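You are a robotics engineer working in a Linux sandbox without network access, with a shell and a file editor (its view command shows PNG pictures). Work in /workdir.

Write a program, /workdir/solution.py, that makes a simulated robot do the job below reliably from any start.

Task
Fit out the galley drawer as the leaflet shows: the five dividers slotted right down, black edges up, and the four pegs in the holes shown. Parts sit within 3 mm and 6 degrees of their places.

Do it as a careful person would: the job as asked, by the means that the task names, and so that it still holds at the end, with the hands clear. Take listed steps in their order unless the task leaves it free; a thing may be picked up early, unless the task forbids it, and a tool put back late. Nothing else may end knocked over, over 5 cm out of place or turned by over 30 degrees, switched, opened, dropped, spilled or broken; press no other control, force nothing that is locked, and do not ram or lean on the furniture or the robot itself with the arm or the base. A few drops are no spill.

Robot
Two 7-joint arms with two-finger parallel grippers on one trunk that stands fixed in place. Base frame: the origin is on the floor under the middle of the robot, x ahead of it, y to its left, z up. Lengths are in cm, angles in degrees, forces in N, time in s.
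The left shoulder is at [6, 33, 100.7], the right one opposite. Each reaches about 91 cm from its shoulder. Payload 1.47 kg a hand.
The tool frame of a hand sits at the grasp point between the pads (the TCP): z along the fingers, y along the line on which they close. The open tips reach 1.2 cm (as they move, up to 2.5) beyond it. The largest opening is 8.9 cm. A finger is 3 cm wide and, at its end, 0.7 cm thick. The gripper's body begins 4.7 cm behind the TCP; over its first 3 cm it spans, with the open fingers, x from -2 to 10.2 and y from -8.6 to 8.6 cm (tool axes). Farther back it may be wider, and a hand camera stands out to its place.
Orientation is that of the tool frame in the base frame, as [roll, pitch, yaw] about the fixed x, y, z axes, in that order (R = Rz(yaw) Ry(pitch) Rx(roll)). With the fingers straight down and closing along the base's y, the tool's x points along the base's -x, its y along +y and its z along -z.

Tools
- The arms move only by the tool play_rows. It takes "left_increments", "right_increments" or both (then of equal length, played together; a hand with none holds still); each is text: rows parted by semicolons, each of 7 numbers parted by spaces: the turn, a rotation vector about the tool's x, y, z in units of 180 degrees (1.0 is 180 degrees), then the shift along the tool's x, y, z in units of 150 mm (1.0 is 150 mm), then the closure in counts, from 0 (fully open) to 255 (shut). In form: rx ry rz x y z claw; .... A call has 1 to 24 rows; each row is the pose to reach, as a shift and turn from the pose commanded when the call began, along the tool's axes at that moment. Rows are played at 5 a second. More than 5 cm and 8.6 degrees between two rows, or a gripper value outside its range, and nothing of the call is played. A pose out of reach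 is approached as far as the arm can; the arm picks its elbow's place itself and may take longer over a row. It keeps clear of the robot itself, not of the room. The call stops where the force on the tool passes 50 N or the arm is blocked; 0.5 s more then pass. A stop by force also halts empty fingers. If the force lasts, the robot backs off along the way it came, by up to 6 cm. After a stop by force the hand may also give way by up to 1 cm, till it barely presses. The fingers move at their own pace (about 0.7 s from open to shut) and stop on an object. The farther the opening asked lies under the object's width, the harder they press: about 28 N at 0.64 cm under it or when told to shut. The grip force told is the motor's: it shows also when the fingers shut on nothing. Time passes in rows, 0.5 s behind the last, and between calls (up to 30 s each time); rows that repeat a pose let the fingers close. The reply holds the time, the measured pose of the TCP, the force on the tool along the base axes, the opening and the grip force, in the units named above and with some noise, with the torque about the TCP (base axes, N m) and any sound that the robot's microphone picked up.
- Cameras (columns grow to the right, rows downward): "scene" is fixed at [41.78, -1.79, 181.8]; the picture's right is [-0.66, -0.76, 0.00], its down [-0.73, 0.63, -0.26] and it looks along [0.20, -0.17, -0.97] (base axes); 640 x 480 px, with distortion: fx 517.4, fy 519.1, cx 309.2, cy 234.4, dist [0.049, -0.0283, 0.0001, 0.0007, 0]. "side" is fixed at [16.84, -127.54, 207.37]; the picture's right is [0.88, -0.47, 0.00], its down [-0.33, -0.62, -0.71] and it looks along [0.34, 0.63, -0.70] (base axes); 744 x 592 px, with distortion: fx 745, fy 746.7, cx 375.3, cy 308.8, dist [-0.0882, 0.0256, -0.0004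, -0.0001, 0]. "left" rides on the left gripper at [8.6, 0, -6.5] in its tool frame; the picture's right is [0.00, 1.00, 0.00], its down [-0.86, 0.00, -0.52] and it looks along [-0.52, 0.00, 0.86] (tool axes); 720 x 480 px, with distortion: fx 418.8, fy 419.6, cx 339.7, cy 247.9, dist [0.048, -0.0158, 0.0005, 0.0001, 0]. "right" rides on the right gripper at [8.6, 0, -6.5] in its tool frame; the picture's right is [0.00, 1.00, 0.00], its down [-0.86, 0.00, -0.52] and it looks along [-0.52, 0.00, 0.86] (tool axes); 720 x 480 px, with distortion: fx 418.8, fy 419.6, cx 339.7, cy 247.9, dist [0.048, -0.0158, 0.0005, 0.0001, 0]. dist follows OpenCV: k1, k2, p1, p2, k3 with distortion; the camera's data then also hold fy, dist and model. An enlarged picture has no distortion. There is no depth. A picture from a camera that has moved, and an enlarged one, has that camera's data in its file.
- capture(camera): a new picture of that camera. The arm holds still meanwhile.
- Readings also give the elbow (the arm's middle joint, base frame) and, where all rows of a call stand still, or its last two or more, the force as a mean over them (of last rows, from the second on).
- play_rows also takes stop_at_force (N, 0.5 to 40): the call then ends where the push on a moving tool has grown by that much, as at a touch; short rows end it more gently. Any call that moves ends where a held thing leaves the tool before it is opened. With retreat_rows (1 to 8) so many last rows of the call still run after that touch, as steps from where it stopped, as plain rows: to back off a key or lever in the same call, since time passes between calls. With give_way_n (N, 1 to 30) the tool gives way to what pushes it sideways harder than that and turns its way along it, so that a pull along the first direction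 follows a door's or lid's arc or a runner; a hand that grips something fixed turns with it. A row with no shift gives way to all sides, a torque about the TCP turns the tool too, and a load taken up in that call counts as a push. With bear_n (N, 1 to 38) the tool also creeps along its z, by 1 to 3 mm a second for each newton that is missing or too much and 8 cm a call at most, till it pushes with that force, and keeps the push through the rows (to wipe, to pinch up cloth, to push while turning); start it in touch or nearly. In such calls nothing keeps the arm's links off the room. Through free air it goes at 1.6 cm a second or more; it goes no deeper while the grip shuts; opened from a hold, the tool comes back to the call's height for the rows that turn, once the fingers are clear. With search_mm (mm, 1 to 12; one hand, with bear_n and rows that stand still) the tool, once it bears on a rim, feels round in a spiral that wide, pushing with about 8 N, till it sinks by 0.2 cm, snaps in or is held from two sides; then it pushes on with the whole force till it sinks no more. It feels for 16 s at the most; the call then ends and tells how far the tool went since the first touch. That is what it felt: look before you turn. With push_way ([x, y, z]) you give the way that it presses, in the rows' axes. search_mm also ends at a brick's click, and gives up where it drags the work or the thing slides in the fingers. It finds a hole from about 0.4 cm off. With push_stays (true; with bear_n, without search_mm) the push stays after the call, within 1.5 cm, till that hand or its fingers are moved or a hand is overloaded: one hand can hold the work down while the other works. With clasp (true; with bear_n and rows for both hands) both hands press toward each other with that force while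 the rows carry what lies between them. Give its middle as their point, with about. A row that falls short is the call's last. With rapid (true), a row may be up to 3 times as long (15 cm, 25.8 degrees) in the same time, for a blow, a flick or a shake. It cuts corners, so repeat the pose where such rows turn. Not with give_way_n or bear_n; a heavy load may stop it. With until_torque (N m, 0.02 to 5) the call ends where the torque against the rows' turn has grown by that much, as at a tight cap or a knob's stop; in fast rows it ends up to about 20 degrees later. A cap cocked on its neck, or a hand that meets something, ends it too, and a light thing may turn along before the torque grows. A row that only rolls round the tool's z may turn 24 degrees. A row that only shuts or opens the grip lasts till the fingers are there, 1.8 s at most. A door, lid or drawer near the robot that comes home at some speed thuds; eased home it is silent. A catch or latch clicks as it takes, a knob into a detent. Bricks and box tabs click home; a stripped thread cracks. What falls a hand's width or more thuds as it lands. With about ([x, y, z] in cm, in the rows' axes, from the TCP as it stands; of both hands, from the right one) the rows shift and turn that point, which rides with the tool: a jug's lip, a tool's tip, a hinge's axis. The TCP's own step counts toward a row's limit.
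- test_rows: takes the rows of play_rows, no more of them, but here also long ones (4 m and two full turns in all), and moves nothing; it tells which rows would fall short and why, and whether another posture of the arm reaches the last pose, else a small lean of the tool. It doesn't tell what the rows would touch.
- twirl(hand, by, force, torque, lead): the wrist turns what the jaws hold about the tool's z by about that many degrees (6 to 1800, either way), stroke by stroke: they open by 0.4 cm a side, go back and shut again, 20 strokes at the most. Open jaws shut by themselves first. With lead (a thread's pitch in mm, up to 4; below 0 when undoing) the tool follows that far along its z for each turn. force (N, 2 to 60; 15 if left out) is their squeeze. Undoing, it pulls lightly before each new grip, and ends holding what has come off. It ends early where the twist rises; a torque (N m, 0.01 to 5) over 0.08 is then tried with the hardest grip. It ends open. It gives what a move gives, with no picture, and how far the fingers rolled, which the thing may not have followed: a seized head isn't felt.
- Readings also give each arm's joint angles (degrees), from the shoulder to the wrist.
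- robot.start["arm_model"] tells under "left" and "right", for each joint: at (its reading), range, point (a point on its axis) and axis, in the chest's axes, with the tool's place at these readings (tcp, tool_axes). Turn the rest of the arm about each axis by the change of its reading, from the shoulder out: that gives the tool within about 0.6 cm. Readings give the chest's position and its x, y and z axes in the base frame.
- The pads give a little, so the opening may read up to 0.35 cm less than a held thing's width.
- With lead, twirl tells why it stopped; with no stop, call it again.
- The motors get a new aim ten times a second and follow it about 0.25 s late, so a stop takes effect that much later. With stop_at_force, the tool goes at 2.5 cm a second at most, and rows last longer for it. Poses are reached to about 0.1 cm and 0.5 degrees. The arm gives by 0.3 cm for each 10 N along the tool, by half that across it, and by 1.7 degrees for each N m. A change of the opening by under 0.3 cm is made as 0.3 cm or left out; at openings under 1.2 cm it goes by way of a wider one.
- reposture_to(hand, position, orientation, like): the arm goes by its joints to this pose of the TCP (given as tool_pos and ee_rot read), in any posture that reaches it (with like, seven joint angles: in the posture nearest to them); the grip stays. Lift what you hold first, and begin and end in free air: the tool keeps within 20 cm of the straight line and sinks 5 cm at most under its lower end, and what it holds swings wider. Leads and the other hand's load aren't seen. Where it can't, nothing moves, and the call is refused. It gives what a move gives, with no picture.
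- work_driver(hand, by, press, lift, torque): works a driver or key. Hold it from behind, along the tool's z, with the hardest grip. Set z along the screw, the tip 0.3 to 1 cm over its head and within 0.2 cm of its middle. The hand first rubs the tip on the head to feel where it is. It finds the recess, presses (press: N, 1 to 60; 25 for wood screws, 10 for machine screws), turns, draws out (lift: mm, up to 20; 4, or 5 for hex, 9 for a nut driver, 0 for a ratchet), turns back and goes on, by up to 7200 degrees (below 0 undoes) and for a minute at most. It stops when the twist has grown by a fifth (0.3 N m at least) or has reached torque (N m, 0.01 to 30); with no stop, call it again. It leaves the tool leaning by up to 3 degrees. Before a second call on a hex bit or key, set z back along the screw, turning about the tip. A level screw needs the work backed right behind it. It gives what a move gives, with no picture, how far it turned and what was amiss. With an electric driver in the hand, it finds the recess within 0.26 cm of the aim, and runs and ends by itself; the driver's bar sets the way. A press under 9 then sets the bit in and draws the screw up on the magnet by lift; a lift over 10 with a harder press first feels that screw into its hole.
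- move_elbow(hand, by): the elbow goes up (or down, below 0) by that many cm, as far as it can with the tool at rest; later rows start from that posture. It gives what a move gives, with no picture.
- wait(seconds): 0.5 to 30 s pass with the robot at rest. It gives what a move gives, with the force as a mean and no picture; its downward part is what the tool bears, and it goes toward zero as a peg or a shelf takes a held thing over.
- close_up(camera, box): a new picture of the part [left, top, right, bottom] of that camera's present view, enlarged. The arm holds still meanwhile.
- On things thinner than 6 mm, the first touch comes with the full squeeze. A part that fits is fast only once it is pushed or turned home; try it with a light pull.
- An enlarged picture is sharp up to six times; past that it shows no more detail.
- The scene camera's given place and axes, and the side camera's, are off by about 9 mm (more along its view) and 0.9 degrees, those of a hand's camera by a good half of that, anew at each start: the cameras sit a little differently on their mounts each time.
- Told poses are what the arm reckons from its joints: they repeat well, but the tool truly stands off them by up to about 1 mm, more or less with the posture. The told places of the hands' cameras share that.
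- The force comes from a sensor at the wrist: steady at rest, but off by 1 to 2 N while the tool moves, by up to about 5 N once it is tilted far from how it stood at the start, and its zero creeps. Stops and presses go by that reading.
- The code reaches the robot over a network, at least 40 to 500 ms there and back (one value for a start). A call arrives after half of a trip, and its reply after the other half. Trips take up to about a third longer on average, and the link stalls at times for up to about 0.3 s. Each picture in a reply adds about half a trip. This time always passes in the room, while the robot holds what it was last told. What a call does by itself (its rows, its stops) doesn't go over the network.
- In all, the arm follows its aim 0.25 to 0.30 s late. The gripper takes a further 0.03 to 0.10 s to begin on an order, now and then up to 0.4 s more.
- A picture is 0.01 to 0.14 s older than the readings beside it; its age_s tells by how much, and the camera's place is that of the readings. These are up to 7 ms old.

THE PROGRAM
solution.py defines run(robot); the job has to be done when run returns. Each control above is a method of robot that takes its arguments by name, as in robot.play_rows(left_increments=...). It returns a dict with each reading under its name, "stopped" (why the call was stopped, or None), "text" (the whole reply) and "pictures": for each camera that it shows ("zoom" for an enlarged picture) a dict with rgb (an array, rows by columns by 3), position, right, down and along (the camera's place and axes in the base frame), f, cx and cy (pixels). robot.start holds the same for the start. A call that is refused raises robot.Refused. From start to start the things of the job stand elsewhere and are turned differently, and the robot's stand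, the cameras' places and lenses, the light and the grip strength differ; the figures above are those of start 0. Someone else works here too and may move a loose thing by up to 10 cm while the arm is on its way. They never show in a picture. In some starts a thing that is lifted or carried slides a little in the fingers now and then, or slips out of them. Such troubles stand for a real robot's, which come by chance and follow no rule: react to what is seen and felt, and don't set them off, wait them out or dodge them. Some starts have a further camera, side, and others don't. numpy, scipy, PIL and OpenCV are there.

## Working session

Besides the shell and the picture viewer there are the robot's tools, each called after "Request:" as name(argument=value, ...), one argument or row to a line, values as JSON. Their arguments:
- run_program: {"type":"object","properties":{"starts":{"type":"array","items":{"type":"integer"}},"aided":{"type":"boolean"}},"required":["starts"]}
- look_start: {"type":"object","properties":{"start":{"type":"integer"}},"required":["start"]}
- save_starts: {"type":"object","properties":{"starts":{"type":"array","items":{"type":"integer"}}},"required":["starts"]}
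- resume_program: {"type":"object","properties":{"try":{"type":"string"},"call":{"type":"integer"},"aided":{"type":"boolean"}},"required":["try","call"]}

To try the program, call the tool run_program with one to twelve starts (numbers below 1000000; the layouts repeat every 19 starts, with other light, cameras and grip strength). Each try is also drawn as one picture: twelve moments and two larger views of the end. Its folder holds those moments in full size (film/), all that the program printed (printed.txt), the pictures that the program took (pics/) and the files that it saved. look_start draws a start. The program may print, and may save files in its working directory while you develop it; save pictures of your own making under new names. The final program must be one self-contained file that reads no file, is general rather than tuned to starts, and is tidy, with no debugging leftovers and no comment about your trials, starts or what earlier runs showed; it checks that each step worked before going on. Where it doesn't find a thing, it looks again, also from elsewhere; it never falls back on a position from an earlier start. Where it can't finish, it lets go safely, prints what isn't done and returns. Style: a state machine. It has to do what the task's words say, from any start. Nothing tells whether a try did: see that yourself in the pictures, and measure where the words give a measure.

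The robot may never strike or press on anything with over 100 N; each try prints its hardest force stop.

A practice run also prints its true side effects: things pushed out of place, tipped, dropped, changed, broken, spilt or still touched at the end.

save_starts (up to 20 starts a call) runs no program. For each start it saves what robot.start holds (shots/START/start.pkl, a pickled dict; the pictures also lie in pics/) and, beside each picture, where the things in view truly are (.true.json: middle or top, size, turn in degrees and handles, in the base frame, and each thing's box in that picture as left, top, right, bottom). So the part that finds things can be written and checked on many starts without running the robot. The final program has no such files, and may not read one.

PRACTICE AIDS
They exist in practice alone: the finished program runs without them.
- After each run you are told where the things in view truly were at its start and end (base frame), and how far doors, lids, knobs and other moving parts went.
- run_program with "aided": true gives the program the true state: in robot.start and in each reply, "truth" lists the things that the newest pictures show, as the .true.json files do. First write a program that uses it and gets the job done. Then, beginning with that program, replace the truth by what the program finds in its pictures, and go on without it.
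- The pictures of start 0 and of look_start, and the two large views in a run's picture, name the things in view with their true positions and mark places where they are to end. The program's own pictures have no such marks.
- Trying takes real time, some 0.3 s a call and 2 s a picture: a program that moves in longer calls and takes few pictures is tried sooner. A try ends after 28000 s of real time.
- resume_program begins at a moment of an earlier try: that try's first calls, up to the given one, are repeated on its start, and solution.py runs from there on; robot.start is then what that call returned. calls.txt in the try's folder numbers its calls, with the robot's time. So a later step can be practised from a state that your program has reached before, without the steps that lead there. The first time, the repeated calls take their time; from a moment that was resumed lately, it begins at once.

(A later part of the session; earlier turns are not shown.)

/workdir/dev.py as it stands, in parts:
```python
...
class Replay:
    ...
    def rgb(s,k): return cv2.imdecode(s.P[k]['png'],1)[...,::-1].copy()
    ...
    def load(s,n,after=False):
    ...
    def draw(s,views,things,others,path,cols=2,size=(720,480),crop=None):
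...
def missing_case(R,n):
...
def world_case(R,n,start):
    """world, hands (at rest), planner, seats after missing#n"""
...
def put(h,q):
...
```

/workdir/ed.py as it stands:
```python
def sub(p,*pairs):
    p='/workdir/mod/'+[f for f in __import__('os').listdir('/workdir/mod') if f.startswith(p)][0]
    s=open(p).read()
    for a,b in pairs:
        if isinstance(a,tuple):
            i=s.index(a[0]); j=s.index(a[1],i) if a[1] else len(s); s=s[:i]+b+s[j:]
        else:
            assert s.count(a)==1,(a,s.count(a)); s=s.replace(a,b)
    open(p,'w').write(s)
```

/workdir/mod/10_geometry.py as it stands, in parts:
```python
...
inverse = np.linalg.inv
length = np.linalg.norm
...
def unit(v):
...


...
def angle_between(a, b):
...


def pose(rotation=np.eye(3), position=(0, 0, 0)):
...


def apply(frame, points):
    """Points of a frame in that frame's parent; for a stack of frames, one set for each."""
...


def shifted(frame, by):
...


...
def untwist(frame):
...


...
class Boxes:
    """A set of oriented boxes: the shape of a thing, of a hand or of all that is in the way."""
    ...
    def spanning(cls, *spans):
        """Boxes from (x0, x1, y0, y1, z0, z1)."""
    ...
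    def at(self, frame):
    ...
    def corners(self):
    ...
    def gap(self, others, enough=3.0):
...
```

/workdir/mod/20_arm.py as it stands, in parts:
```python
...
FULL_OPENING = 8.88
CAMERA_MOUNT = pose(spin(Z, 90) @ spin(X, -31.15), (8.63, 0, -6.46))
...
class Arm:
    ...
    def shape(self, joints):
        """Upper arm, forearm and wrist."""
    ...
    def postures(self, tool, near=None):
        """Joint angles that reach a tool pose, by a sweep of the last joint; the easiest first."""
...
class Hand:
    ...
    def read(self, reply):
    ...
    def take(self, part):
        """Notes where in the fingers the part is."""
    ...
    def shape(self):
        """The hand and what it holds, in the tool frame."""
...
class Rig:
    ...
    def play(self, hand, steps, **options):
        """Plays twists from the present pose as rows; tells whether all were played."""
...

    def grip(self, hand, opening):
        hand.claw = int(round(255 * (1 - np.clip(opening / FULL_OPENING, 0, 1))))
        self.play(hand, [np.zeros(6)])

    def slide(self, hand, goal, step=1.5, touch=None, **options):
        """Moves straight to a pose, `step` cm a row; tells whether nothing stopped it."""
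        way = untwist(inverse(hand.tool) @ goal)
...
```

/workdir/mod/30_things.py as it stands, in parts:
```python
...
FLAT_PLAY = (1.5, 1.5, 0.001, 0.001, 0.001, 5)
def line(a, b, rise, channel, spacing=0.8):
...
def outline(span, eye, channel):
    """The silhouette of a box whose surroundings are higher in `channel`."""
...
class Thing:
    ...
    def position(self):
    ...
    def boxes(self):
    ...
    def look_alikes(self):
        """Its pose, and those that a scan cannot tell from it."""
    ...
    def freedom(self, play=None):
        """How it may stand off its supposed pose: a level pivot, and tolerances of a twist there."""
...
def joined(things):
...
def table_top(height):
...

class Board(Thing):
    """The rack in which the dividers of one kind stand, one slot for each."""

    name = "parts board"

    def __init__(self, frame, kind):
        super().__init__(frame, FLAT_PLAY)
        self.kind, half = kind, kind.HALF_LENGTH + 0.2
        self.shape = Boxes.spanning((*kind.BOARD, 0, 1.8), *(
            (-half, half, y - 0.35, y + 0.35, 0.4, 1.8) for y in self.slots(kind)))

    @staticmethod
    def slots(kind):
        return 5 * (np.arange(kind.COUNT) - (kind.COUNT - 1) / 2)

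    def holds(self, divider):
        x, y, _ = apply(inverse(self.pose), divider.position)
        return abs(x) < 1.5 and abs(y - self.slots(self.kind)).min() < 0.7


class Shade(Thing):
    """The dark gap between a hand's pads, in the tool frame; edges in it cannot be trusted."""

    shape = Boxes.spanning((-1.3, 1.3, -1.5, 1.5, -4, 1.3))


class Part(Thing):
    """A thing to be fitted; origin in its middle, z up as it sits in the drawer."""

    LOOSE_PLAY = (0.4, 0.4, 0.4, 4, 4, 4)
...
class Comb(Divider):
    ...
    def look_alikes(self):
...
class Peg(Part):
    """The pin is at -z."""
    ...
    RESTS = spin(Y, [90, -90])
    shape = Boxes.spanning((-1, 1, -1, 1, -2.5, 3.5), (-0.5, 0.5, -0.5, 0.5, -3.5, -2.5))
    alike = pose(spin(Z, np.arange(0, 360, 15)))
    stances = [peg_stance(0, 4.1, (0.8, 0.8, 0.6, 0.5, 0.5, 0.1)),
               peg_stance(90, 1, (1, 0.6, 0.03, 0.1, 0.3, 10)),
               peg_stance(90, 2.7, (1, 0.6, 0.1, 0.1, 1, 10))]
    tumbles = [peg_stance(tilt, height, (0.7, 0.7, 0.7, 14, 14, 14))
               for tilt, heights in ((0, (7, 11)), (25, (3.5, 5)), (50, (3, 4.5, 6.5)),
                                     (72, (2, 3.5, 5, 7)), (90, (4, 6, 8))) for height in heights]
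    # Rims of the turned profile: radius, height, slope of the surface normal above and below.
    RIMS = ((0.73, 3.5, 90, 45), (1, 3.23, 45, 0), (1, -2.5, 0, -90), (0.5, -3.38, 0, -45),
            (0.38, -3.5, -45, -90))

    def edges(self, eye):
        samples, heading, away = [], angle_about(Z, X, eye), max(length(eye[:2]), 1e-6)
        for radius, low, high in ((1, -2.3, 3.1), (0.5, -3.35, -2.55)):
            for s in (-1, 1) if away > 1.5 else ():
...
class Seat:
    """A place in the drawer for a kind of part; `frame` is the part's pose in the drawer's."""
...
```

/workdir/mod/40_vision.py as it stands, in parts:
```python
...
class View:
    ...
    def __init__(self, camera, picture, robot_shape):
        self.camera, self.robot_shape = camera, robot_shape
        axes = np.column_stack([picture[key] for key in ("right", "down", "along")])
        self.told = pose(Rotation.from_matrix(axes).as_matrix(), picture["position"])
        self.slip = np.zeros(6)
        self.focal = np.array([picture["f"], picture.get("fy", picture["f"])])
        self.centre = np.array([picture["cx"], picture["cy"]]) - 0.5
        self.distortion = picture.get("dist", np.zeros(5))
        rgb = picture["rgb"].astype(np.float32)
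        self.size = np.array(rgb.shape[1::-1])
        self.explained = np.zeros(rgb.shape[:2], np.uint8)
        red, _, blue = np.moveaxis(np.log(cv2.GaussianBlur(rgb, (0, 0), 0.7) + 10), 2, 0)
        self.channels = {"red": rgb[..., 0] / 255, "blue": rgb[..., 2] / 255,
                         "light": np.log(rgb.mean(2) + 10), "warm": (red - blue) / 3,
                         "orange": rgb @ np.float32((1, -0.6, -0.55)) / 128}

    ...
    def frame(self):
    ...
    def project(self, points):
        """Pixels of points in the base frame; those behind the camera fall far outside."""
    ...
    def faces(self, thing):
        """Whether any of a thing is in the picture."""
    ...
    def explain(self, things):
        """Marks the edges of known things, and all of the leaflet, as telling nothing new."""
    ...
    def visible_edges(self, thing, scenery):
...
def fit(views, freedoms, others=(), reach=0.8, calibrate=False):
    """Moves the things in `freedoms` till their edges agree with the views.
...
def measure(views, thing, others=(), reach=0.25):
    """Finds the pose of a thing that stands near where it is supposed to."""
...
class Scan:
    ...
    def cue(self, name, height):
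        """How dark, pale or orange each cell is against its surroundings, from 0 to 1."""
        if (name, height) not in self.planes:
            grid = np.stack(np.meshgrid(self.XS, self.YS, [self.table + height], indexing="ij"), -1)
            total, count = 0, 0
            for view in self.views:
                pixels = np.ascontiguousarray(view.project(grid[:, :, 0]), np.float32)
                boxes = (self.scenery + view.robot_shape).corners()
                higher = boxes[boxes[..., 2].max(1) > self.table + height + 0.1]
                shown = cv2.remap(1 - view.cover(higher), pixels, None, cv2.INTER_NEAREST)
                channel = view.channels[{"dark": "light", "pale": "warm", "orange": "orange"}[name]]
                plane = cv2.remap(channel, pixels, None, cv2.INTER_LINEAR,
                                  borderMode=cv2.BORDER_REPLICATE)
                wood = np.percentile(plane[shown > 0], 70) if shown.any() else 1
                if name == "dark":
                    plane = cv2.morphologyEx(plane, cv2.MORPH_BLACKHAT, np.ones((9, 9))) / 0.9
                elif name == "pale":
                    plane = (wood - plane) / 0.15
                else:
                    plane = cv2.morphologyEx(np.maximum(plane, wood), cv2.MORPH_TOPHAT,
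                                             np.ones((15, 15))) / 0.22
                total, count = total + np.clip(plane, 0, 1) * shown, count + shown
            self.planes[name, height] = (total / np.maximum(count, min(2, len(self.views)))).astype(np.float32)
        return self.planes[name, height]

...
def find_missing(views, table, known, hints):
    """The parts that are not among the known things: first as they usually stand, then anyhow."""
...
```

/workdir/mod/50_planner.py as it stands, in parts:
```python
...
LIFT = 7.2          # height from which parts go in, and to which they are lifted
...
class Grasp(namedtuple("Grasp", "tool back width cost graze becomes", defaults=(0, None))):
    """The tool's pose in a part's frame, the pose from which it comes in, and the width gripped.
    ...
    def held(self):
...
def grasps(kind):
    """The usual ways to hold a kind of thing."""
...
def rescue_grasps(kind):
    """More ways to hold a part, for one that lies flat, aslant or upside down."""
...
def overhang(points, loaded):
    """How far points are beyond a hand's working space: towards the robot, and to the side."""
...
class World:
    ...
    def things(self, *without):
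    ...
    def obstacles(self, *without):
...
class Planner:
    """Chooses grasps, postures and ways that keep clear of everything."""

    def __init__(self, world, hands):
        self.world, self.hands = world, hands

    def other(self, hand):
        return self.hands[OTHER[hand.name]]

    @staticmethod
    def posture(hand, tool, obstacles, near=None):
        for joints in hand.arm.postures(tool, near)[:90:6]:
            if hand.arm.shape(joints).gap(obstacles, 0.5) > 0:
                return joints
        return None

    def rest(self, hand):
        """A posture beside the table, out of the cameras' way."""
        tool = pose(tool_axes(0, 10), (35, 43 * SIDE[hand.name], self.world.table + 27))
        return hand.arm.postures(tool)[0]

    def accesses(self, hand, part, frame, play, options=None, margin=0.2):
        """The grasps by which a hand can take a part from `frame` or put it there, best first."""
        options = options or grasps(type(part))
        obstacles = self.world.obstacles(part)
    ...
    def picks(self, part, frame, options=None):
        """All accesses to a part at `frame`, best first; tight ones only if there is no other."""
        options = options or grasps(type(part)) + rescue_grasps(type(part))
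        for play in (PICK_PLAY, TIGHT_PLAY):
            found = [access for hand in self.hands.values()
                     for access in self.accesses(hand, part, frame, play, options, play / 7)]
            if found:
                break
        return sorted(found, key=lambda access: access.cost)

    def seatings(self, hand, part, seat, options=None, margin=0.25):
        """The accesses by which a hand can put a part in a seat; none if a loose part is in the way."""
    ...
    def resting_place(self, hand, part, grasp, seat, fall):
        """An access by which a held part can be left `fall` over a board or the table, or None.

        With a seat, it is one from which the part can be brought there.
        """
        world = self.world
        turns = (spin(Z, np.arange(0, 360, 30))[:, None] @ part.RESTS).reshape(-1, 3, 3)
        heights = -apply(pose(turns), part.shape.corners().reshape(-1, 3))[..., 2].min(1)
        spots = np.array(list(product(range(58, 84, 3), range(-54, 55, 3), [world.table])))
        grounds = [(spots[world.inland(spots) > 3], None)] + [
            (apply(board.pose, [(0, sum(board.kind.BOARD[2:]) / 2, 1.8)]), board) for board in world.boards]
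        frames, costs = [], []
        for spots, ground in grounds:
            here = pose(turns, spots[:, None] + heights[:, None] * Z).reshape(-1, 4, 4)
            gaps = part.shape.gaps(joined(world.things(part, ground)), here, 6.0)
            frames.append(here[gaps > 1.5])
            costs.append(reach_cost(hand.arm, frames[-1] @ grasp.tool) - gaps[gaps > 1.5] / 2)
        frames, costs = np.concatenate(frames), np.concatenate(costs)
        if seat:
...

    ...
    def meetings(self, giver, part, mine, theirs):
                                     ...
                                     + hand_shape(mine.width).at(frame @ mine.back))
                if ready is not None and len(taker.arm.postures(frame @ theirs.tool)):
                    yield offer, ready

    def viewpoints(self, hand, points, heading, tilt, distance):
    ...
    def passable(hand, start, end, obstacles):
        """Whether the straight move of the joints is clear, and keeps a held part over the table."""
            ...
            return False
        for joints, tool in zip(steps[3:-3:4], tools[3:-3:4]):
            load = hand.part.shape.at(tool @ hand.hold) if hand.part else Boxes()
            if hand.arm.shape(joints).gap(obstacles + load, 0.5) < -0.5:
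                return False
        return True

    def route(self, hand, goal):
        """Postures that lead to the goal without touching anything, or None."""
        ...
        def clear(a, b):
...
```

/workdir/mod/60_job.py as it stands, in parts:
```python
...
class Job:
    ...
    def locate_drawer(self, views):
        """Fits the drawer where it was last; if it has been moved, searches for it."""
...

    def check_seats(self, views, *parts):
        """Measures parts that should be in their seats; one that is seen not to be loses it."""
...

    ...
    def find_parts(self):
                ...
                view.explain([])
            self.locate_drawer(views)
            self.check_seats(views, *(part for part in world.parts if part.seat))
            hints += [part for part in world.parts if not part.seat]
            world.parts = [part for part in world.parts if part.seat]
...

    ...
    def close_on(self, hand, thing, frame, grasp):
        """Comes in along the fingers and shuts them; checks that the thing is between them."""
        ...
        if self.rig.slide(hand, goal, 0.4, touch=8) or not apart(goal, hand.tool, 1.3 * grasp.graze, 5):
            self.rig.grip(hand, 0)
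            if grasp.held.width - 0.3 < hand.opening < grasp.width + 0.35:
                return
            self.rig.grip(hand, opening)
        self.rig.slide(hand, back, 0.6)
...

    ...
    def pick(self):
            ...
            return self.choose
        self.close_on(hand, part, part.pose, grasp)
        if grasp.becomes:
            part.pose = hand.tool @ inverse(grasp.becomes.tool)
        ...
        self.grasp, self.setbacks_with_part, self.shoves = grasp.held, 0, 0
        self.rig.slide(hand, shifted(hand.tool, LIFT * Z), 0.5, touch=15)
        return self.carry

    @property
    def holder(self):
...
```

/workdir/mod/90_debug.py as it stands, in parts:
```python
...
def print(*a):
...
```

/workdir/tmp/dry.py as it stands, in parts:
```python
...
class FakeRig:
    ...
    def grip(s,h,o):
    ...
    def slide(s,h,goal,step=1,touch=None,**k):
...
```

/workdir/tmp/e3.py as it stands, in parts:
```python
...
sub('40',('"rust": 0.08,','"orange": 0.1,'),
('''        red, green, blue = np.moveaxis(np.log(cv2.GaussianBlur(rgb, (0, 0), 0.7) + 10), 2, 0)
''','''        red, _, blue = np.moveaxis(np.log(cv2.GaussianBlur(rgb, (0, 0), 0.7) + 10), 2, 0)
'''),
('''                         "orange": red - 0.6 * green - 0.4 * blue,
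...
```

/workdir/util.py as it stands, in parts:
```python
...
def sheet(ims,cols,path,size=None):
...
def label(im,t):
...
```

```bash
cd /workdir && cat > tmp/a3.py <<'E'
exec(open('dev.py').read())
R=Replay(21,55)
w,hands,pl,seats=world_case(R,68,55)
views,fr,others,reach=R.load(81,True)
peg=list(fr)[0]
w.parts=[p for p in w.parts if p.seat]+[peg]
s=[x for x in seats if x.frame[0,3]==-13.5][0]; p=Peg(w.drawer.pose@s.frame); p.seat=s; w.parts.append(p)
seat=[x for x in seats if x is not s][0]; print(seat)
v=views[0]; print(v.camera.name)
tool=v.told@inverse(CAMERA_MOUNT); tool=shifted(tool,np.array([60.15,-5.82,90.98])-tool[:3,3]); print(tool)
h=hands['left']; Q=h.arm.postures(tool); print(len(Q)); 
h.opening=1.95
for q in Q[np.argsort(Q[:,6])][::max(1,len(Q)//14)]:
    h.part=None; put(h,q); h.take(peg)
    T=inverse(h.hold); g=Grasp(T,T@pose(position=-7*Z),2,0)
    ways=pl.seatings(h,peg,seat,[g],0.05)
    goalT=shifted(ways[0].frame@T,LIFT*Z); obs=w.obstacles(peg)
    o=[]
    for near in (ways[0].joints,q):
        gq=pl.posture(h,goalT,obs,near); r=pl.route(h,gq); o.append((gq.round(), r and len(r)))
    print(q.round(),goalT[:3,3],goalT[:3,2],o)
print(h.arm.range)
E
OMP_NUM_THREADS=1 python tmp/a3.py
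```

```text
peg at (-6.5, -4) in the drawer
left
[[ 0.76  0.13  0.64 60.15]
 [ 0.63  0.11 -0.77 -5.82]
 [-0.17  0.99  0.   90.98]
 [ 0.    0.    0.    1.  ]]
293
[ -40.  103.   85.  109.  164.   19. -168.] [58.22 13.28 88.22] [-0.01 -0.01 -1.  ] [(array([ 18.,  22.,   3., 103.,  -0.,  55., -40.]), 2), (array([ 12.,  22.,   9., 103.,  -3.,  55., -38.]), 3)]
[ -40.   94.   82.  110.  158.   22. -154.] [58.22 13.28 88.22] [-0.01 -0.01 -1.  ] [(array([ 18.,  22.,   3., 103.,  -0.,  55., -40.]), 3), (array([ 12.,  22.,   9., 103.,  -3.,  55., -38.]), 2)]
[ -37.   80.   76.  113.  151.   28. -134.] [58.22 13.28 88.22] [-0.01 -0.01 -1.  ] [(array([ 18.,  22.,   3., 103.,  -0.,  55., -40.]), 2), (array([ 12.,  22.,   9., 103.,  -3.,  55., -38.]), 2)]
[ -32.   63.   68.  115.  148.   37. -114.] [58.22 13.28 88.22] [-0.01 -0.01 -1.  ] [(array([ 18.,  22.,   3., 103.,  -0.,  55., -40.]), 3), (array([ 12.,  22.,   9., 103.,  -3.,  55., -38.]), 3)]
[ 161.  -43. -129.  118.  149.   48.  -94.] [58.23 13.29 88.21] [-0.01 -0.01 -1.  ] [(array([ 18.,  22.,   3., 103.,  -0.,  55., -40.]), 2), (array([ 58.,  29., -44., 102.,  24.,  59., -56.]), 2)]
[-139.  -29.  168.  122.  158.   64.  -64.] [58.23 13.29 88.21] [-0.01 -0.01 -1.  ] [(array([ 18.,  22.,   3., 103.,  -0.,  55., -40.]), 2), (array([ -9.,  25.,  33., 103., -15.,  57., -30.]), 4)]
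[ 78.  42. -51. 123. 168.  71. -44.] [58.22 13.28 88.21] [-0.01 -0.01 -1.  ] [(array([ 18.,  22.,   3., 103.,  -0.,  55., -40.]), 2), (array([ 41.,  23., -23., 103.,  12.,  56., -48.]), 3)]
[ 149. -106.  -97.  123.  -14.  -43.    6.] [58.23 13.29 88.21] [-0.01 -0.01 -1.  ] [(array([ 18.,  22.,   3., 103.,  -0.,  55., -40.]), 2), (array([ 41.,  23., -23., 103.,  12.,  56., -48.]), 1)]
[-30. 100.  78. 122. -19. -44.  16.] [58.22 13.28 88.22] [-0.01 -0.01 -1.  ] [(array([ 18.,  22.,   3., 103.,  -0.,  55., -40.]), 3), (array([ -4.,  24.,  28., 103., -12.,  56., -32.]), 3)]
[ 154.  -87. -111.  120.  -27.  -49.   36.] [58.23 13.29 88.21] [-0.01 -0.01 -1.  ] [(array([ 18.,  22.,   3., 103.,  -0.,  55., -40.]), 1), (array([ 41.,  23., -23., 103.,  12.,  56., -48.]), 1)]
[ 162.  -74. -123.  118.  -31.  -55.   56.] [58.23 13.29 88.21] [-0.01 -0.01 -1.  ] [(array([ 18.,  22.,   3., 103.,  -0.,  55., -40.]), 1), (array([ 41.,  23., -23., 103.,  12.,  56., -48.]), 1)]
[  2.  58.  30. 114. -30. -67.  84.] [58.22 13.28 88.22] [-0.01 -0.01 -1.  ] [(array([ 18.,  22.,   3., 103.,  -0.,  55., -40.]), 3), (array([  6.,  22.,  16., 103.,  -6.,  56., -36.]), 3)]
[ 37.  54. -14. 110. -21. -78. 116.] [58.23 13.28 88.22] [-0.01 -0.01 -1.  ] [(array([ 18.,  22.,   3., 103.,  -0.,  55., -40.]), 2), (array([ 12.,  22.,  10., 103.,  -3.,  55., -38.]), 2)]
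[-124.  -63.  141.  108.  -12.  -83.  136.] [58.23 13.29 88.22] [-0.01 -0.01 -1.  ] [(array([ 18.,  22.,   3., 103.,  -0.,  55., -40.]), 1), (array([-17.,  28.,  43., 102., -21.,  58., -26.]), 1)]
[-111.  -76.  121.  108.   -2.  -85.  156.] [58.23 13.29 88.22] [-0.01 -0.01 -1.  ] [(array([ 18.,  22.,   3., 103.,  -0.,  55., -40.]), 2), (array([-13.,  27.,  39., 103., -18.,  57., -28.]), None)]
[[-175.  175.]
 [-116.  118.]
 [-175.  175.]
 [  -3.  181.]
 [-175.  175.]
 [ -95.  178.]
 [-175.  175.]]
```

```bash
cd /workdir && cat >> tmp/a3.py <<'E'
print('----')
S=views[0].robot_shape; t0=views[0].told@inverse(CAMERA_MOUNT); Q0=h.arm.postures(t0)
e=[abs(h.arm.shape(q).frames-S.frames[:3]).max() for q in Q0]; k=np.argsort(e)[:4]; print(Q0[k].round(),np.array(e)[k])
for q0 in Q0[k[:2]]:
    q=Q[length(Q-q0,axis=1).argmin()]; print('start',q.round())
    h.part=None; put(h,q); h.take(peg)
    ways=pl.seatings(h,peg,seat,[g],0.05); goalT=shifted(ways[0].frame@T,LIFT*Z)
    for near in (ways[0].joints,q):
        gq=pl.posture(h,goalT,obs,near); r=pl.route(h,gq); print(gq.round(), r and len(r))
E
sed -i 's/^for q in Q\[np.argsort(Q\[:,6\])\]\[::max(1,len(Q)\/\/14)\]:/for q in Q[:1]:/' tmp/a3.py; OMP_NUM_THREADS=1 python tmp/a3.py | sed -n '/----/,$p'
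```

```text
----
[[ 164.  -60. -137.  130.  -35.  -68.   70.]
 [ -16.   60.   43.  130.  -35.  -68.   70.]
 [ -15.   58.   41.  130.  -35.  -69.   72.]
 [ 165.  -58. -139.  130.  -35.  -69.   72.]] [0.16 0.16 0.22 0.23]
start [ 169.  -67. -133.  116.  -32.  -60.   68.]
[ 18.  22.   3. 103.  -0.  55. -40.] None
[ 41.  23. -23. 103.  12.  56. -48.] None
start [-10.  65.  45. 116. -32. -61.  70.]
[ 18.  22.   3. 103.  -0.  55. -40.] None
[  1.  23.  22. 103.  -9.  56. -34.] None
```

```bash
cd /workdir && cat >> tmp/a3.py <<'E'
print('=====')
obst=w.obstacles(peg)+hands['right'].boxes()
print('arm gap',h.arm.shape(h.joints).gap(obst),'hand gap',h.shape().at(h.tool).gap(obst), 'self', h.arm.shape(h.joints).gap(peg.boxes()))
for i,t in enumerate(w.things(peg)): print(t.name, h.arm.shape(h.joints).gap(t.boxes()))
print('table',h.arm.shape(h.joints).gap(table_top(74)))
inward=unit((h.arm.shoulder - h.tool[:3, 3]) * (1, 1, 0))
for by in [5 * Z + inward, 11 * Z + 5 * inward, 18 * Z + 10 * inward, -8 * h.tool[:3, 2]]:
    j=pl.posture(h,shifted(h.tool,by),obst,h.joints); print(j.round(), overhang(h.arm.tool(j)[:3,3],True), pl.passable(h,h.joints,j,obst))
E
OMP_NUM_THREADS=1 python tmp/a3.py | sed -n '/=====/,$p'
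```

```text
=====
arm gap -3.4920340098816567 hand gap 3.0 self 3.0
drawer -3.4920340098816567
leaflet 3.0
parts board 3.0
parts board 3.0
comb divider 3.0
comb divider 3.0
cross divider 3.0
cross divider 0.6443640588485735
cross divider 3.0
peg 3.0
peg 3.0
peg 3.0
table 1.683924084476562
[ -5.  51.  38. 120. -28. -63.  82.] [ -1.33 -44.76] False
[ -5.  34.  34. 131. -27. -64.  92.] [  1.92 -47.09] False
[ -1.  13.  25. 141. -30. -63. 108.] [  5.98 -49.99] False
[-17.  59.  43. 132. -35. -69.  70.] [  2.99 -49.69] False
```

```bash
cd /workdir && cat > tmp/e1.py <<'E'
from ed import sub
sub('30',
 (('class Board(Thing):','class Shade(Thing)'), '''class Board(Thing):
    """The rack in which the dividers of one kind stand, one slot for each."""

    name = "parts board"
    HEIGHT = 1.8

    def __init__(self, frame, kind):
        super().__init__(frame, FLAT_PLAY)
        self.kind, half = kind, kind.HALF_LENGTH + 0.2
        self.shape = Boxes.spanning((*kind.BOARD, 0, self.HEIGHT), *(
            (-half, half, y - 0.35, y + 0.35, 0.4, self.HEIGHT) for y in self.slots(kind)))

    @staticmethod
    def slots(kind):
        return 5 * (np.arange(kind.COUNT) - (kind.COUNT - 1) / 2)

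    def holds(self, divider):
        x, y, _ = apply(inverse(self.pose), divider.position)
        return abs(x) < 1.5 and abs(y - self.slots(self.kind)).min() < 0.7

    def edges(self, eye):
        samples = outline((*self.kind.BOARD, 0, self.HEIGHT), eye, "light")
        for y, s in product(self.slots(self.kind), (-1, 1)):
            ends = [(x * self.kind.HALF_LENGTH, y + 0.35 * s, self.HEIGHT) for x in (-1, 1)]
            samples += line(*ends, s * Y, "red")
        return samples


'''),
 ('''(72, (2, 3.5, 5, 7)), (90, (4, 6, 8))) for height in heights]''','''(72, (2, 3.5, 5, 7)), (90, (2.6, 4, 6, 8)))
               for height in heights]'''))
sub('40',
 ('''        red, _, blue = np.moveaxis(np.log(cv2.GaussianBlur(rgb, (0, 0), 0.7) + 10), 2, 0)
''','''        red, green, blue = np.moveaxis(np.log(cv2.GaussianBlur(rgb, (0, 0), 0.7) + 10), 2, 0)
        orange = rgb @ np.float32((1, -0.6, -0.55)) / 128
'''),
 ('''                         "orange": rgb @ np.float32((1, -0.6, -0.55)) / 128}''','''                         "orange": orange, "rust": orange + red - 1.5 * green + 0.5 * blue}'''),
 ('''"orange": "orange"}[name]]''','''"orange": "rust"}[name]]'''),
 ('''np.ones((15, 15))) / 0.22''','''np.ones((15, 15))) / 0.28'''))
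sub('50',
 ('''        self.world, self.hands = world, hands

''','''        self.world, self.hands = world, hands
        self.tried = []     # the grasps tried since a part was last lifted

'''),
 ('''        options = options or grasps(type(part)) + rescue_grasps(type(part))
''','''        options = [grasp for grasp in options or grasps(type(part)) + rescue_grasps(type(part))
                   if sum(grasp is other for other in self.tried) < 2]
'''),
 ('''                if ready is not None and len(taker.arm.postures(frame @ theirs.tool)):
                    yield offer, ready
''','''                if ready is not None and self.can_slide(taker, ready, frame @ theirs.tool, obstacles):
                    yield offer, ready
'''),
 ('''    def rest(self, hand):
''','''    @staticmethod
    def can_slide(hand, joints, tool, obstacles):
        """Whether the arm is clear at a tool pose if it goes there straight from a posture."""
        ends = hand.arm.postures(tool)
        return len(ends) and hand.arm.shape(ends[length(ends - joints, axis=1).argmin()]).gap(obstacles) > 0

    def rest(self, hand):
'''),
 ('''        for joints, tool in zip(steps[3:-3:4], tools[3:-3:4]):
            load = hand.part.shape.at(tool @ hand.hold) if hand.part else Boxes()
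            if hand.arm.shape(joints).gap(obstacles + load, 0.5) < -0.5:
''','''        least = min(hand.arm.shape(start).gap(obstacles), 0) - 0.5
        for joints, tool in zip(steps[3:-3:4], tools[3:-3:4]):
            load = hand.part.shape.at(tool @ hand.hold) if hand.part else Boxes()
            if hand.arm.shape(joints).gap(obstacles + load, 0.5) < least:
'''),
 ("sum(board.kind.BOARD[2:]) / 2, 1.8)]","sum(board.kind.BOARD[2:]) / 2, board.HEIGHT)]"))
sub('60',
 ('''            self.rig.grip(hand, 0)
            if grasp.held.width - 0.3 < hand.opening < grasp.width + 0.35:
                return
''','''            # The fingertips come forward as they shut, so a wide thing is first only felt for.
            width = grasp.held.width
            if all(width - 0.3 < self.rig.grip(hand, aim) < grasp.width + 0.35
                   for aim in [width - 0.8] * (width > 2.2) + [0]):
                return
'''),
 ('''        self.close_on(hand, part, part.pose, grasp)
        if grasp.becomes:''','''        self.planner.tried.append(grasp)
        self.close_on(hand, part, part.pose, grasp)
        if grasp.becomes:'''),
 ('''        self.rig.slide(hand, shifted(hand.tool, LIFT * Z), 0.5, touch=15)
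        return self.carry
''','''        self.rig.slide(hand, shifted(hand.tool, LIFT * Z), 0.5, touch=15)
        self.planner.tried.clear()
        return self.carry
'''))
sub('20',('''    def grip(self, hand, opening):
        hand.claw = int(round(255 * (1 - np.clip(opening / FULL_OPENING, 0, 1))))
        self.play(hand, [np.zeros(6)])
''','''    def grip(self, hand, opening):
        """Drives the fingers towards an opening; returns the one that they reach."""
        hand.claw = int(round(255 * (1 - np.clip(opening / FULL_OPENING, 0, 1))))
        self.play(hand, [np.zeros(6)])
        return hand.opening
'''))
E
PYTHONPATH=. python tmp/e1.py; G='STATE (pick|hand_over|set_down|move|drag)|missing|!!|DROP' ./st 21 40 700 2500
cat > tmp/a4.py <<'E'
exec(open('dev.py').read())
R=Replay(21,40)
views,table,known,hints,found=missing_case(R,124)
b=[t for t in known if type(t) is Board]
for x in b:
    p=x.pose; t0=time.time(); print(x.kind.name, fit(views,{x:x.freedom()},known,.25)[x]); x.pose=p
    print(measure(views,x,known), untwist(inverse(p)@x.pose), time.time()-t0)
x=[t for t in b if t.kind is Comb][0]
vs=[v for v in views if v.faces(x)][2:8]
R.draw(vs,[x],[],'tmp/a1.png',3,(460,340),x.boxes().corners().reshape(-1,3))
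E
OMP_NUM_THREADS=1 python tmp/a4.py
```

```text
 736.7 STATE pick right peg at (-13.5, -4) cost 2.1 tool [-1.08 0. 3.31] [0.77 -0. -0.64] W2.0+1.4 [75.1 -24.4 78.] t0
 763.5 DROP peg [69.69 -1.58 87.33]
 767.3 !! carry: the peg has slipped from the fingers
 857.4 missing#64 34s v120-134 peg[88.4 -25.2 74.9] t90 519/632/10
 919.1 missing#67 35s v120-140 peg[88.4 -25.1 74.9] t90 765/926/15 peg[66.2 -3.3 76.5] t90 473/509/16
 919.1 STATE pick left None cost 1.6 tool [0. 0. 2.68] [0. -0. -1.] W0.6+1.4 [62.5 3.4 78.] t0
 966.8 !! pick: the comb has slipped from the fingers
1066.1 missing#71 17s v144-158 com[62.4 3.4 77.9] t1 383/516/14 peg[88.4 -25.2 74.9] t90 425/519/8 peg[66.3 -3.3 76.4] t90 318/331/12
1066.1 STATE pick left None cost 2.7 tool [0.81 0. 2.56] [0.31 -0. -0.95] W0.6+1.4 [69.6 3.8 78.] t0
1119.7 STATE set_down
1220.5 missing#75 13s v162-176 com[67.2 42.6 78.1] t1 589/609/11 peg[88.4 -25.2 74.9] t90 242/300/4 peg[66.4 -3.4 76.4] t90 111/112/4
1220.5 STATE pick left None cost 1.6 tool [0. 0. 2.68] [0. -0. -1.] W0.6+1.4 [62.4 3.4 78.] t0
1272.1 STATE set_down
1373.7 missing#79 14s v180-194 com[76.1 33. 76.2] t1 697/814/13 com[67.1 42.6 78.1] t1 581/611/11 peg[88.4 -25.2 74.9] t90 231/300/4 peg[66.3 -3.4 76.5] t90 146/163/5
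1373.7 STATE pick right None cost 1.0 tool [1.59 0. 2.56] [-0.31 -0. -0.95] W0.6+1.4 [66.2 0. 78.] t0
1425.9 STATE set_down
1529.2 missing#83 20s v198-212 cro[72.2 -18.7 78.2] t4 736/787/13 com[76.1 33. 76.2] t1 297/362/5 com[67.2 42.6 78.1] t1 162/165/3 peg[65.9 -3. 76.5] t90 706/768/13 peg[88.4 -25.2 74.9] t91 709/868/12
1529.2 STATE pick right peg at (-13.5, -4) cost 17.0 tool [-2.18 0. 2.96] [0.97 -0. 0.26] W2.0+1.4 GRAZE [65.9 -3. 76.5] t90
1572.0 !! pick: the peg has slipped from the fingers
1668.9 missing#87 24s v216-230 cro[72.2 -18.7 78.2] t4 769/840/13 com[76.1 33. 76.3] t2 281/345/6 com[67.2 42.6 78.1] t1 204/210/4 peg[68.1 -3. 76.5] t90 783/856/14 peg[88.4 -25.2 74.9] t90 591/731/12
1668.9 STATE pick left peg at (-13.5, -4) cost 17.0 tool [-1.96 0. 2.4] [1. -0. -0.] W2.0+1.4 GRAZE [68.1 -3. 76.5] t90
1721.4 STATE hand_over
1754.3 STATE hand_over
1828.7 STATE pick right cross at (10, 0) cost 1.3 tool [0.65 0. 2.5] [-0.53 -0. -0.85] W0.6+1.4 [72.2 -18.7 78.2] t4
1849.3 !! carry: the cross has slipped from the fingers
1943.0 missing#106 32s v257-271 com[76.2 32.9 76.3] t2 277/320/6 com[67.2 42.6 78.] t1 163/165/3 peg[88.4 -25.2 74.9] t91 716/859/12 cro[69.6 -8.7 76.3] t29 621/687/11
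1943.0 STATE drag right [6. 0.24] cost -10.6 tool [7.87 1.2 2.45] [-0. 0. -1.] W0.0+0.0 GRAZE [69.6 -8.7 76.3] t29
2084.3 missing#110 34s v275-289 com[76.1 33. 76.3] t1 319/383/6 com[67.2 42.6 78.] t1 163/167/3 peg[88.4 -25.2 74.9] t91 708/865/12 cro[71.4 -9. 76.2] t35 519/597/12
2084.3 STATE drag right [6. 0.09] cost -10.5 tool [-7.87 -1.2 2.46] [0. -0. -1.] W0.0+0.0 GRAZE [71.4 -9. 76.2] t35
2225.7 missing#114 35s v293-307 com[76.1 33. 76.3] t1 311/377/6 com[67.2 42.5 78.1] t2 163/165/3 peg[88.4 -25.2 74.9] t90 702/869/12 cro[72.4 -9.1 75.8] t54 377/457/13
2225.7 STATE move_drawer left [-3. 0.] cost 3.5 tool [-5. -12.15 6.49] [0. -0. -1.] W2.7+1.4 [65.7 10. 73.9] t0
2365.3 missing#119 18s v313-327 cro[72.4 -8.9 75.3] t67 391/505/14 com[76.1 33. 76.3] t2 290/328/6 com[67.2 42.6 78.] t1 165/168/3 peg[88.4 -25.2 74.9] t90 678/871/12
2365.3 STATE drag right [-4.02 -4.46] cost -12.4 tool [-7.71 -0. 2.85] [-0.57 0. -0.82] W0.0+0.0 GRAZE [72.4 -8.9 75.3] t67Traceback (most recent call last):
  File "/workdir/tmp/a4.py", line 6, in <module>
    p=x.pose; t0=time.time(); print(x.kind.name, fit(views,{x:x.freedom()},known,.25)[x]); x.pose=p
                 ^^^^
NameError: name 'time' is not defined. Did you mean: 'times'? Or did you forget to import 'time'?
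```

View /workdir/tmp/a1.png

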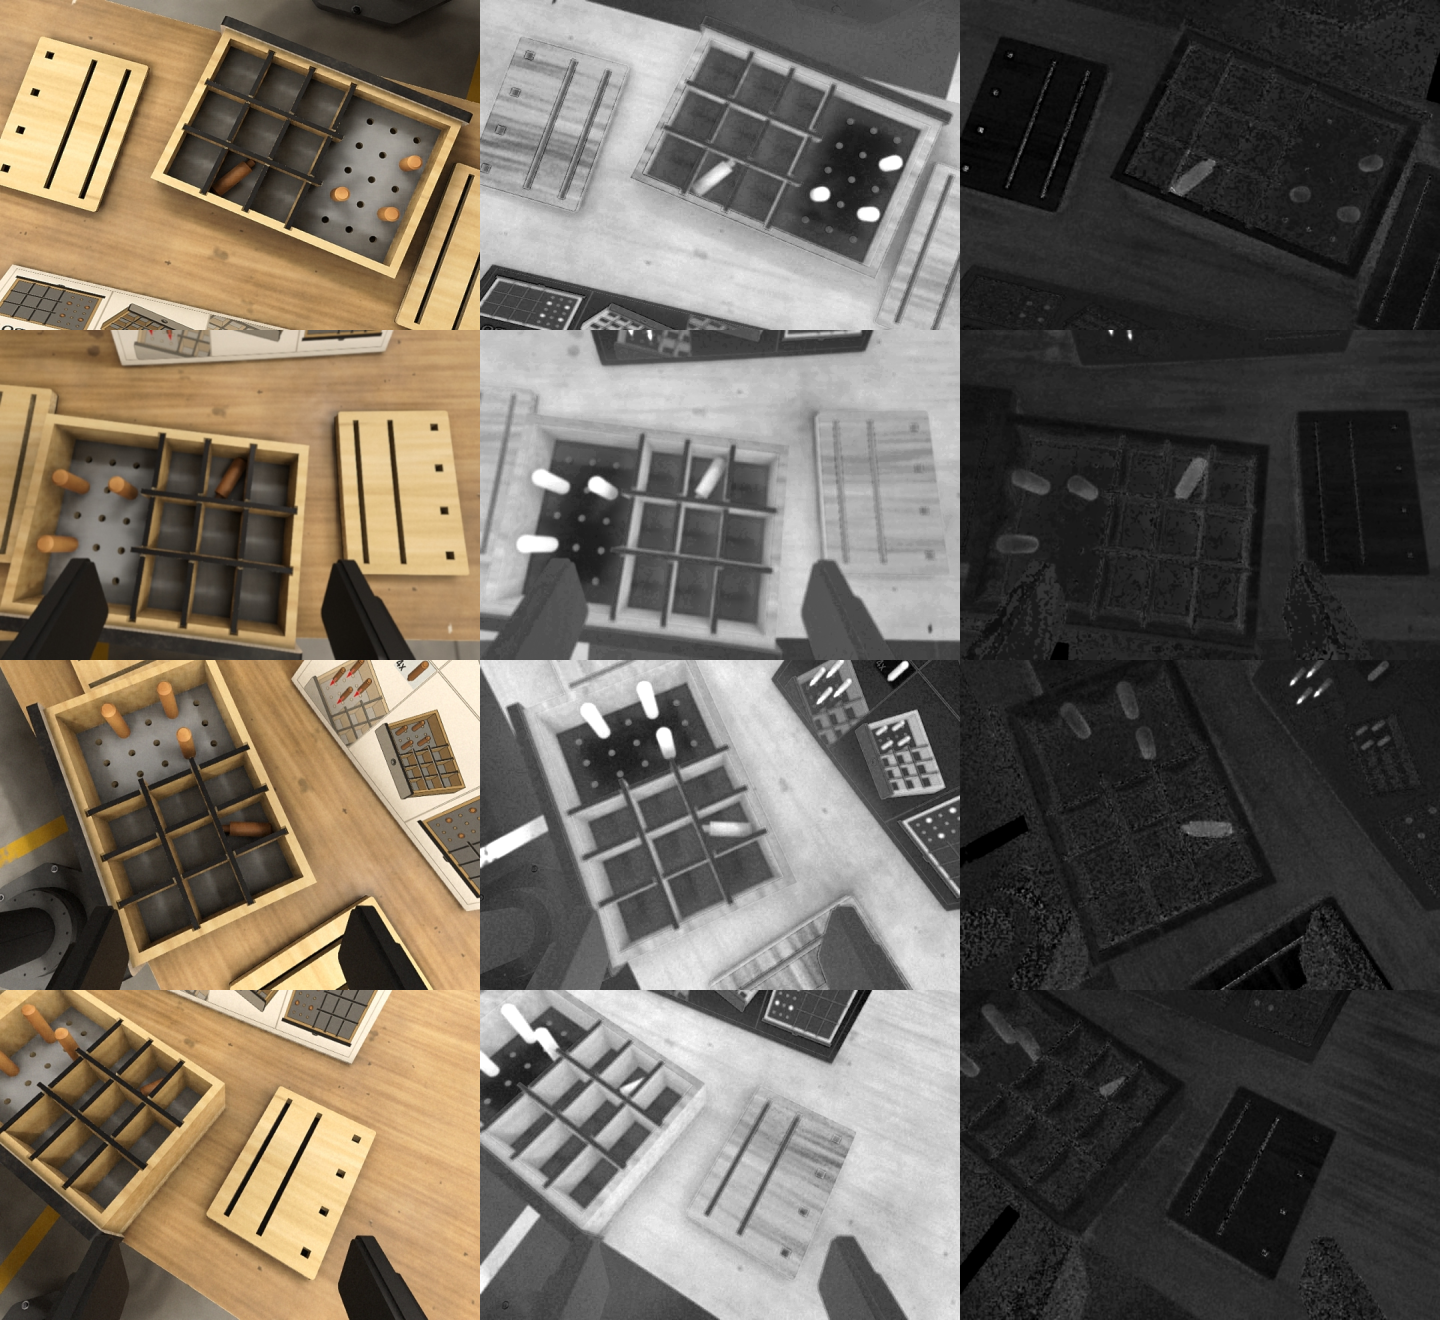

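```bash
cd /workdir && sed -i '1s/.*/import sys,glob,time/' dev.py && OMP_NUM_THREADS=1 python tmp/a4.py && cp tmp/a1.png tmp/a4.png
```

```text
cross divider Agreement(count=np.int64(702), expected=np.int64(883), views=np.int64(5))
Agreement(count=np.int64(702), expected=np.int64(883), views=np.int64(5)) [ 0.09 -0.08  0.   -0.   -0.    0.04] 0.8080520629882812
comb divider Agreement(count=np.int64(399), expected=np.int64(2482), views=np.int64(0))
Agreement(count=np.int64(2198), expected=np.int64(2490), views=np.int64(13)) [-0.26 -2.59 -0.   -0.   -0.    5.66] 1.688746690750122
```

View /workdir/tmp/a4.png

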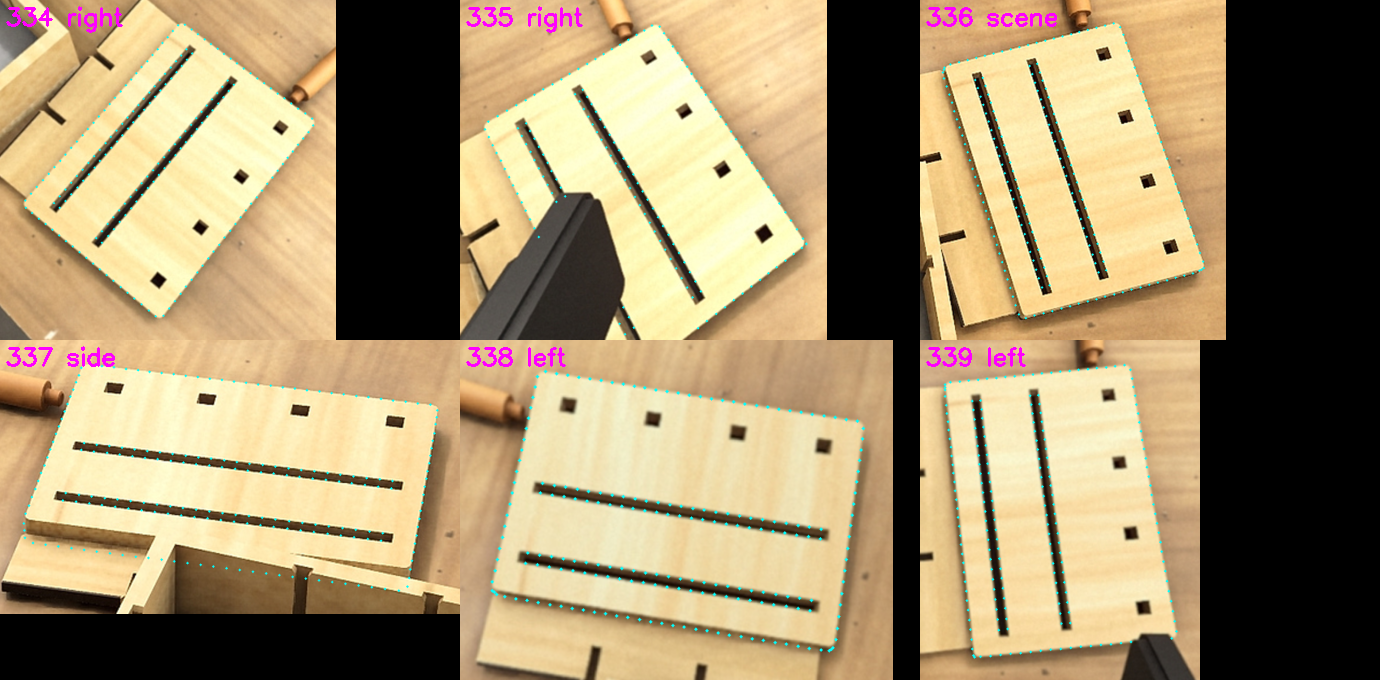

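```bash
cd /workdir && cat > tmp/e1.py <<'E'
from ed import sub
sub('60',
 ('''    def check_seats(self, views, *parts):''','''    def locate_boards(self, views):
        """Follows a board that has been pushed."""
        for board in self.world.boards:
            last = board.pose
            for board.play in (FLAT_PLAY, tuple(2.5 * np.array(FLAT_PLAY))):
                if measure(views, board, self.world.things()).share > 0.65:
                    break
                board.pose = last

    def check_seats(self, views, *parts):'''),
 ('''            self.locate_drawer(views)
            self.check_seats(views, *(part''','''            self.locate_drawer(views)
            self.locate_boards(views)
            self.check_seats(views, *(part'''))
E
PYTHONPATH=. python tmp/e1.py
cat > tmp/rm.py <<'E'
# redo find_missing on logged cases and compare
exec(open('dev.py').read())
import re
def desc(t): return '%s%s t%.0f %d/%d' % (t.name[:3], t.position.round(1), angle_between(t.pose[:3, 2], Z), *t.agreement[:2]) if t.agreement else '%s%s t%.0f' % (t.name[:3], t.position.round(1), angle_between(t.pose[:3, 2], Z))
def redo(run,start,ns=None,boards=True):
    R=Replay(run,start)
    for n,f in enumerate(R.F):
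        if 'hints' not in f or (ns and n not in ns): continue
        views,table,known,hints,found=missing_case(R,n); t0=time.time(); o=[]
        for b in [t for t in known if type(t) is Board]*boards:
            last=b.pose
            for b.play in (FLAT_PLAY, tuple(2.5 * np.array(FLAT_PLAY))):
                s=measure(views,b,known+[h for h in hints if h.play!=Seat.PLAY]).share
                if s>.65: break
                b.pose=last
            d=untwist(inverse(last)@b.pose); o.append('B%.2f/%.1f'%(s,length(d[:3])))
        new=find_missing(views,table,known,hints)
        same=lambda a,b: type(a) is type(b) and length(a.position-b.position)<.4 and angle_between(a.pose[:3,2],b.pose[:3,2])<6
        plus=[desc(a) for a in new if not any(same(a,b) for b in found)]; minus=[desc(b) for b in found if not any(same(a,b) for a in new)]
        print(run,start,n,len(views),*o,'%.0fs'%(time.time()-t0),*(['PLUS']+plus if plus else []),*(['MINUS']+minus if minus else []),flush=True)
if __name__=='__main__':
    for a in sys.argv[1:]:
        p=a.split(':'); redo(int(p[0]),int(p[1]),list(map(int,p[2].split(','))) if len(p)>2 else None)
E
export OMP_NUM_THREADS=1 OPENBLAS_NUM_THREADS=1
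(python tmp/rm.py 21:40:124,64,119 21:57:72,114,44,59 > tmp/o1 2>&1 & python tmp/rm.py 21:51 21:55 > tmp/o2 2>&1; wait); cat tmp/o1 tmp/o2
```

```text
21 40 64 15 B0.93/0.1 B0.82/0.0 9s PLUS peg[66.2 -3.3 76.5] t90 356/384
21 40 119 15 B0.88/0.1 B0.90/0.9 21s
21 40 124 15 B0.88/0.1 B0.93/2.6 38s PLUS cro[ 71.4 -10.6  74.5] t85 573/763 MINUS cro[ 71.6 -18.3  75.9] t91
21 57 44 15 B0.82/1.1 B0.83/0.0 25s
21 57 59 15 B0.80/1.0 B0.86/0.0 8s
21 57 72 15 B0.83/1.0 B0.87/0.0 31s
21 57 114 15 B0.82/1.0 B0.86/0.0 21s PLUS peg[ 73.9 -14.6  76.4] t89 329/384
21 51 4 5 8s
21 51 52 15 B0.89/0.1 B0.88/0.1 28s
21 51 67 15 B0.92/0.1 B0.85/0.1 23s
21 51 71 15 B0.86/0.1 B0.89/0.1 11s
21 51 90 15 B0.90/0.1 B0.86/0.1 21s PLUS peg[64.4 -6.7 78.7] t31 393/416 MINUS peg[64.1 -7.  79.4] t149
21 51 94 5 B0.95/0.0 B0.94/0.1 4s
21 51 98 5 B0.85/0.1 B0.93/0.1 4s
21 51 102 5 B0.92/0.0 B0.95/0.0 4s
21 51 106 5 B0.95/0.0 B0.93/0.1 4s PLUS peg[64.8 -6.4 78.5] t38 78/81 MINUS peg[64.6 -6.6 79. ] t141
21 51 110 5 B0.84/0.1 B0.93/0.1 4s
21 51 114 15 B0.86/0.1 B0.93/0.1 16s PLUS peg[65.7 -5.4 76.3] t88 113/128 MINUS peg[65.1 -5.9 76.4] t97
21 51 118 15 B0.91/0.0 B0.79/0.1 17s PLUS peg[65.7 -5.4 76.2] t90 276/321 MINUS peg[65.5 -5.4 76.1] t93
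21 51 122 15 B0.90/0.0 B0.64/0.0 50s
21 51 178 15 B0.89/0.0 B0.64/0.0 23s
21 51 182 15 B0.93/0.0 B0.63/0.0 8s
21 51 196 7 B0.95/0.0 B0.76/4.8 1s
21 55 4 5 9s
21 55 68 5 B0.91/0.1 B0.89/0.1 6s
21 55 85 15 B0.82/0.1 B0.88/0.2 27s
21 55 89 15 B0.84/0.1 B0.84/0.2 9s
21 55 103 7 B0.82/0.1 B0.88/0.0 1s
```

```bash
cd /workdir && cat > tmp/a5.py <<'E'
exec(open('dev.py').read())
R=Replay(21,51)
views,table,known,hints,found=missing_case(R,90)
p=[t for t in found if abs(t.position[0]-64)<1][0]
for v in views: v.explain(known)
A=Peg(p.pose,p.play); B=Peg(p.look_alikes()[1],p.play)
print(measure(views,A,known),A.position,angle_between(A.pose[:3,2],Z)); sa=[v.slip for v in views]
print(measure(views,B,known),B.position,angle_between(B.pose[:3,2],Z)); sb=[v.slip for v in views]
ims=[]
vs=[v for v in views if v.index in (194,195,196,197,198,199,200,201,202,204)]
for T,ss in ((A,sa),(B,sb)):
  for v,s in zip(views,ss):
    if v not in vs: continue
    v.slip=s
    u=v.project(p.position[None]+Z)[0].astype(int); r=int(v.focal[0]*4.5/length(v.frame[:3,3]-p.position))
    im=cv2.copyMakeBorder(R.rgb(v.index),500,500,500,500,0)[500+u[1]-r:500+u[1]+r,500+u[0]-r:500+u[0]+r]; k=270/(2*r)
    im=cv2.resize(im,(270,270),interpolation=cv2.INTER_CUBIC)
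    e=v.visible_edges(T,joined(known))
    for q in v.project(apply(T.pose,e.point)): cv2.circle(im,tuple(((q+.5-u+r)*k).astype(int).tolist()),2,(0,255,255),-1)
    ims.append(label(im,'%d %s'%(v.index,v.camera.name)))
sheet(ims,5,'tmp/a5.png')
E
OMP_NUM_THREADS=1 python tmp/a5.py
```

```text
Agreement(count=np.int64(384), expected=np.int64(411), views=np.int64(13)) [64.16 -6.98 79.3 ] 149.39324818198307
Agreement(count=np.int64(392), expected=np.int64(417), views=np.int64(13)) [64.44 -6.75 78.71] 30.623334504559097
```

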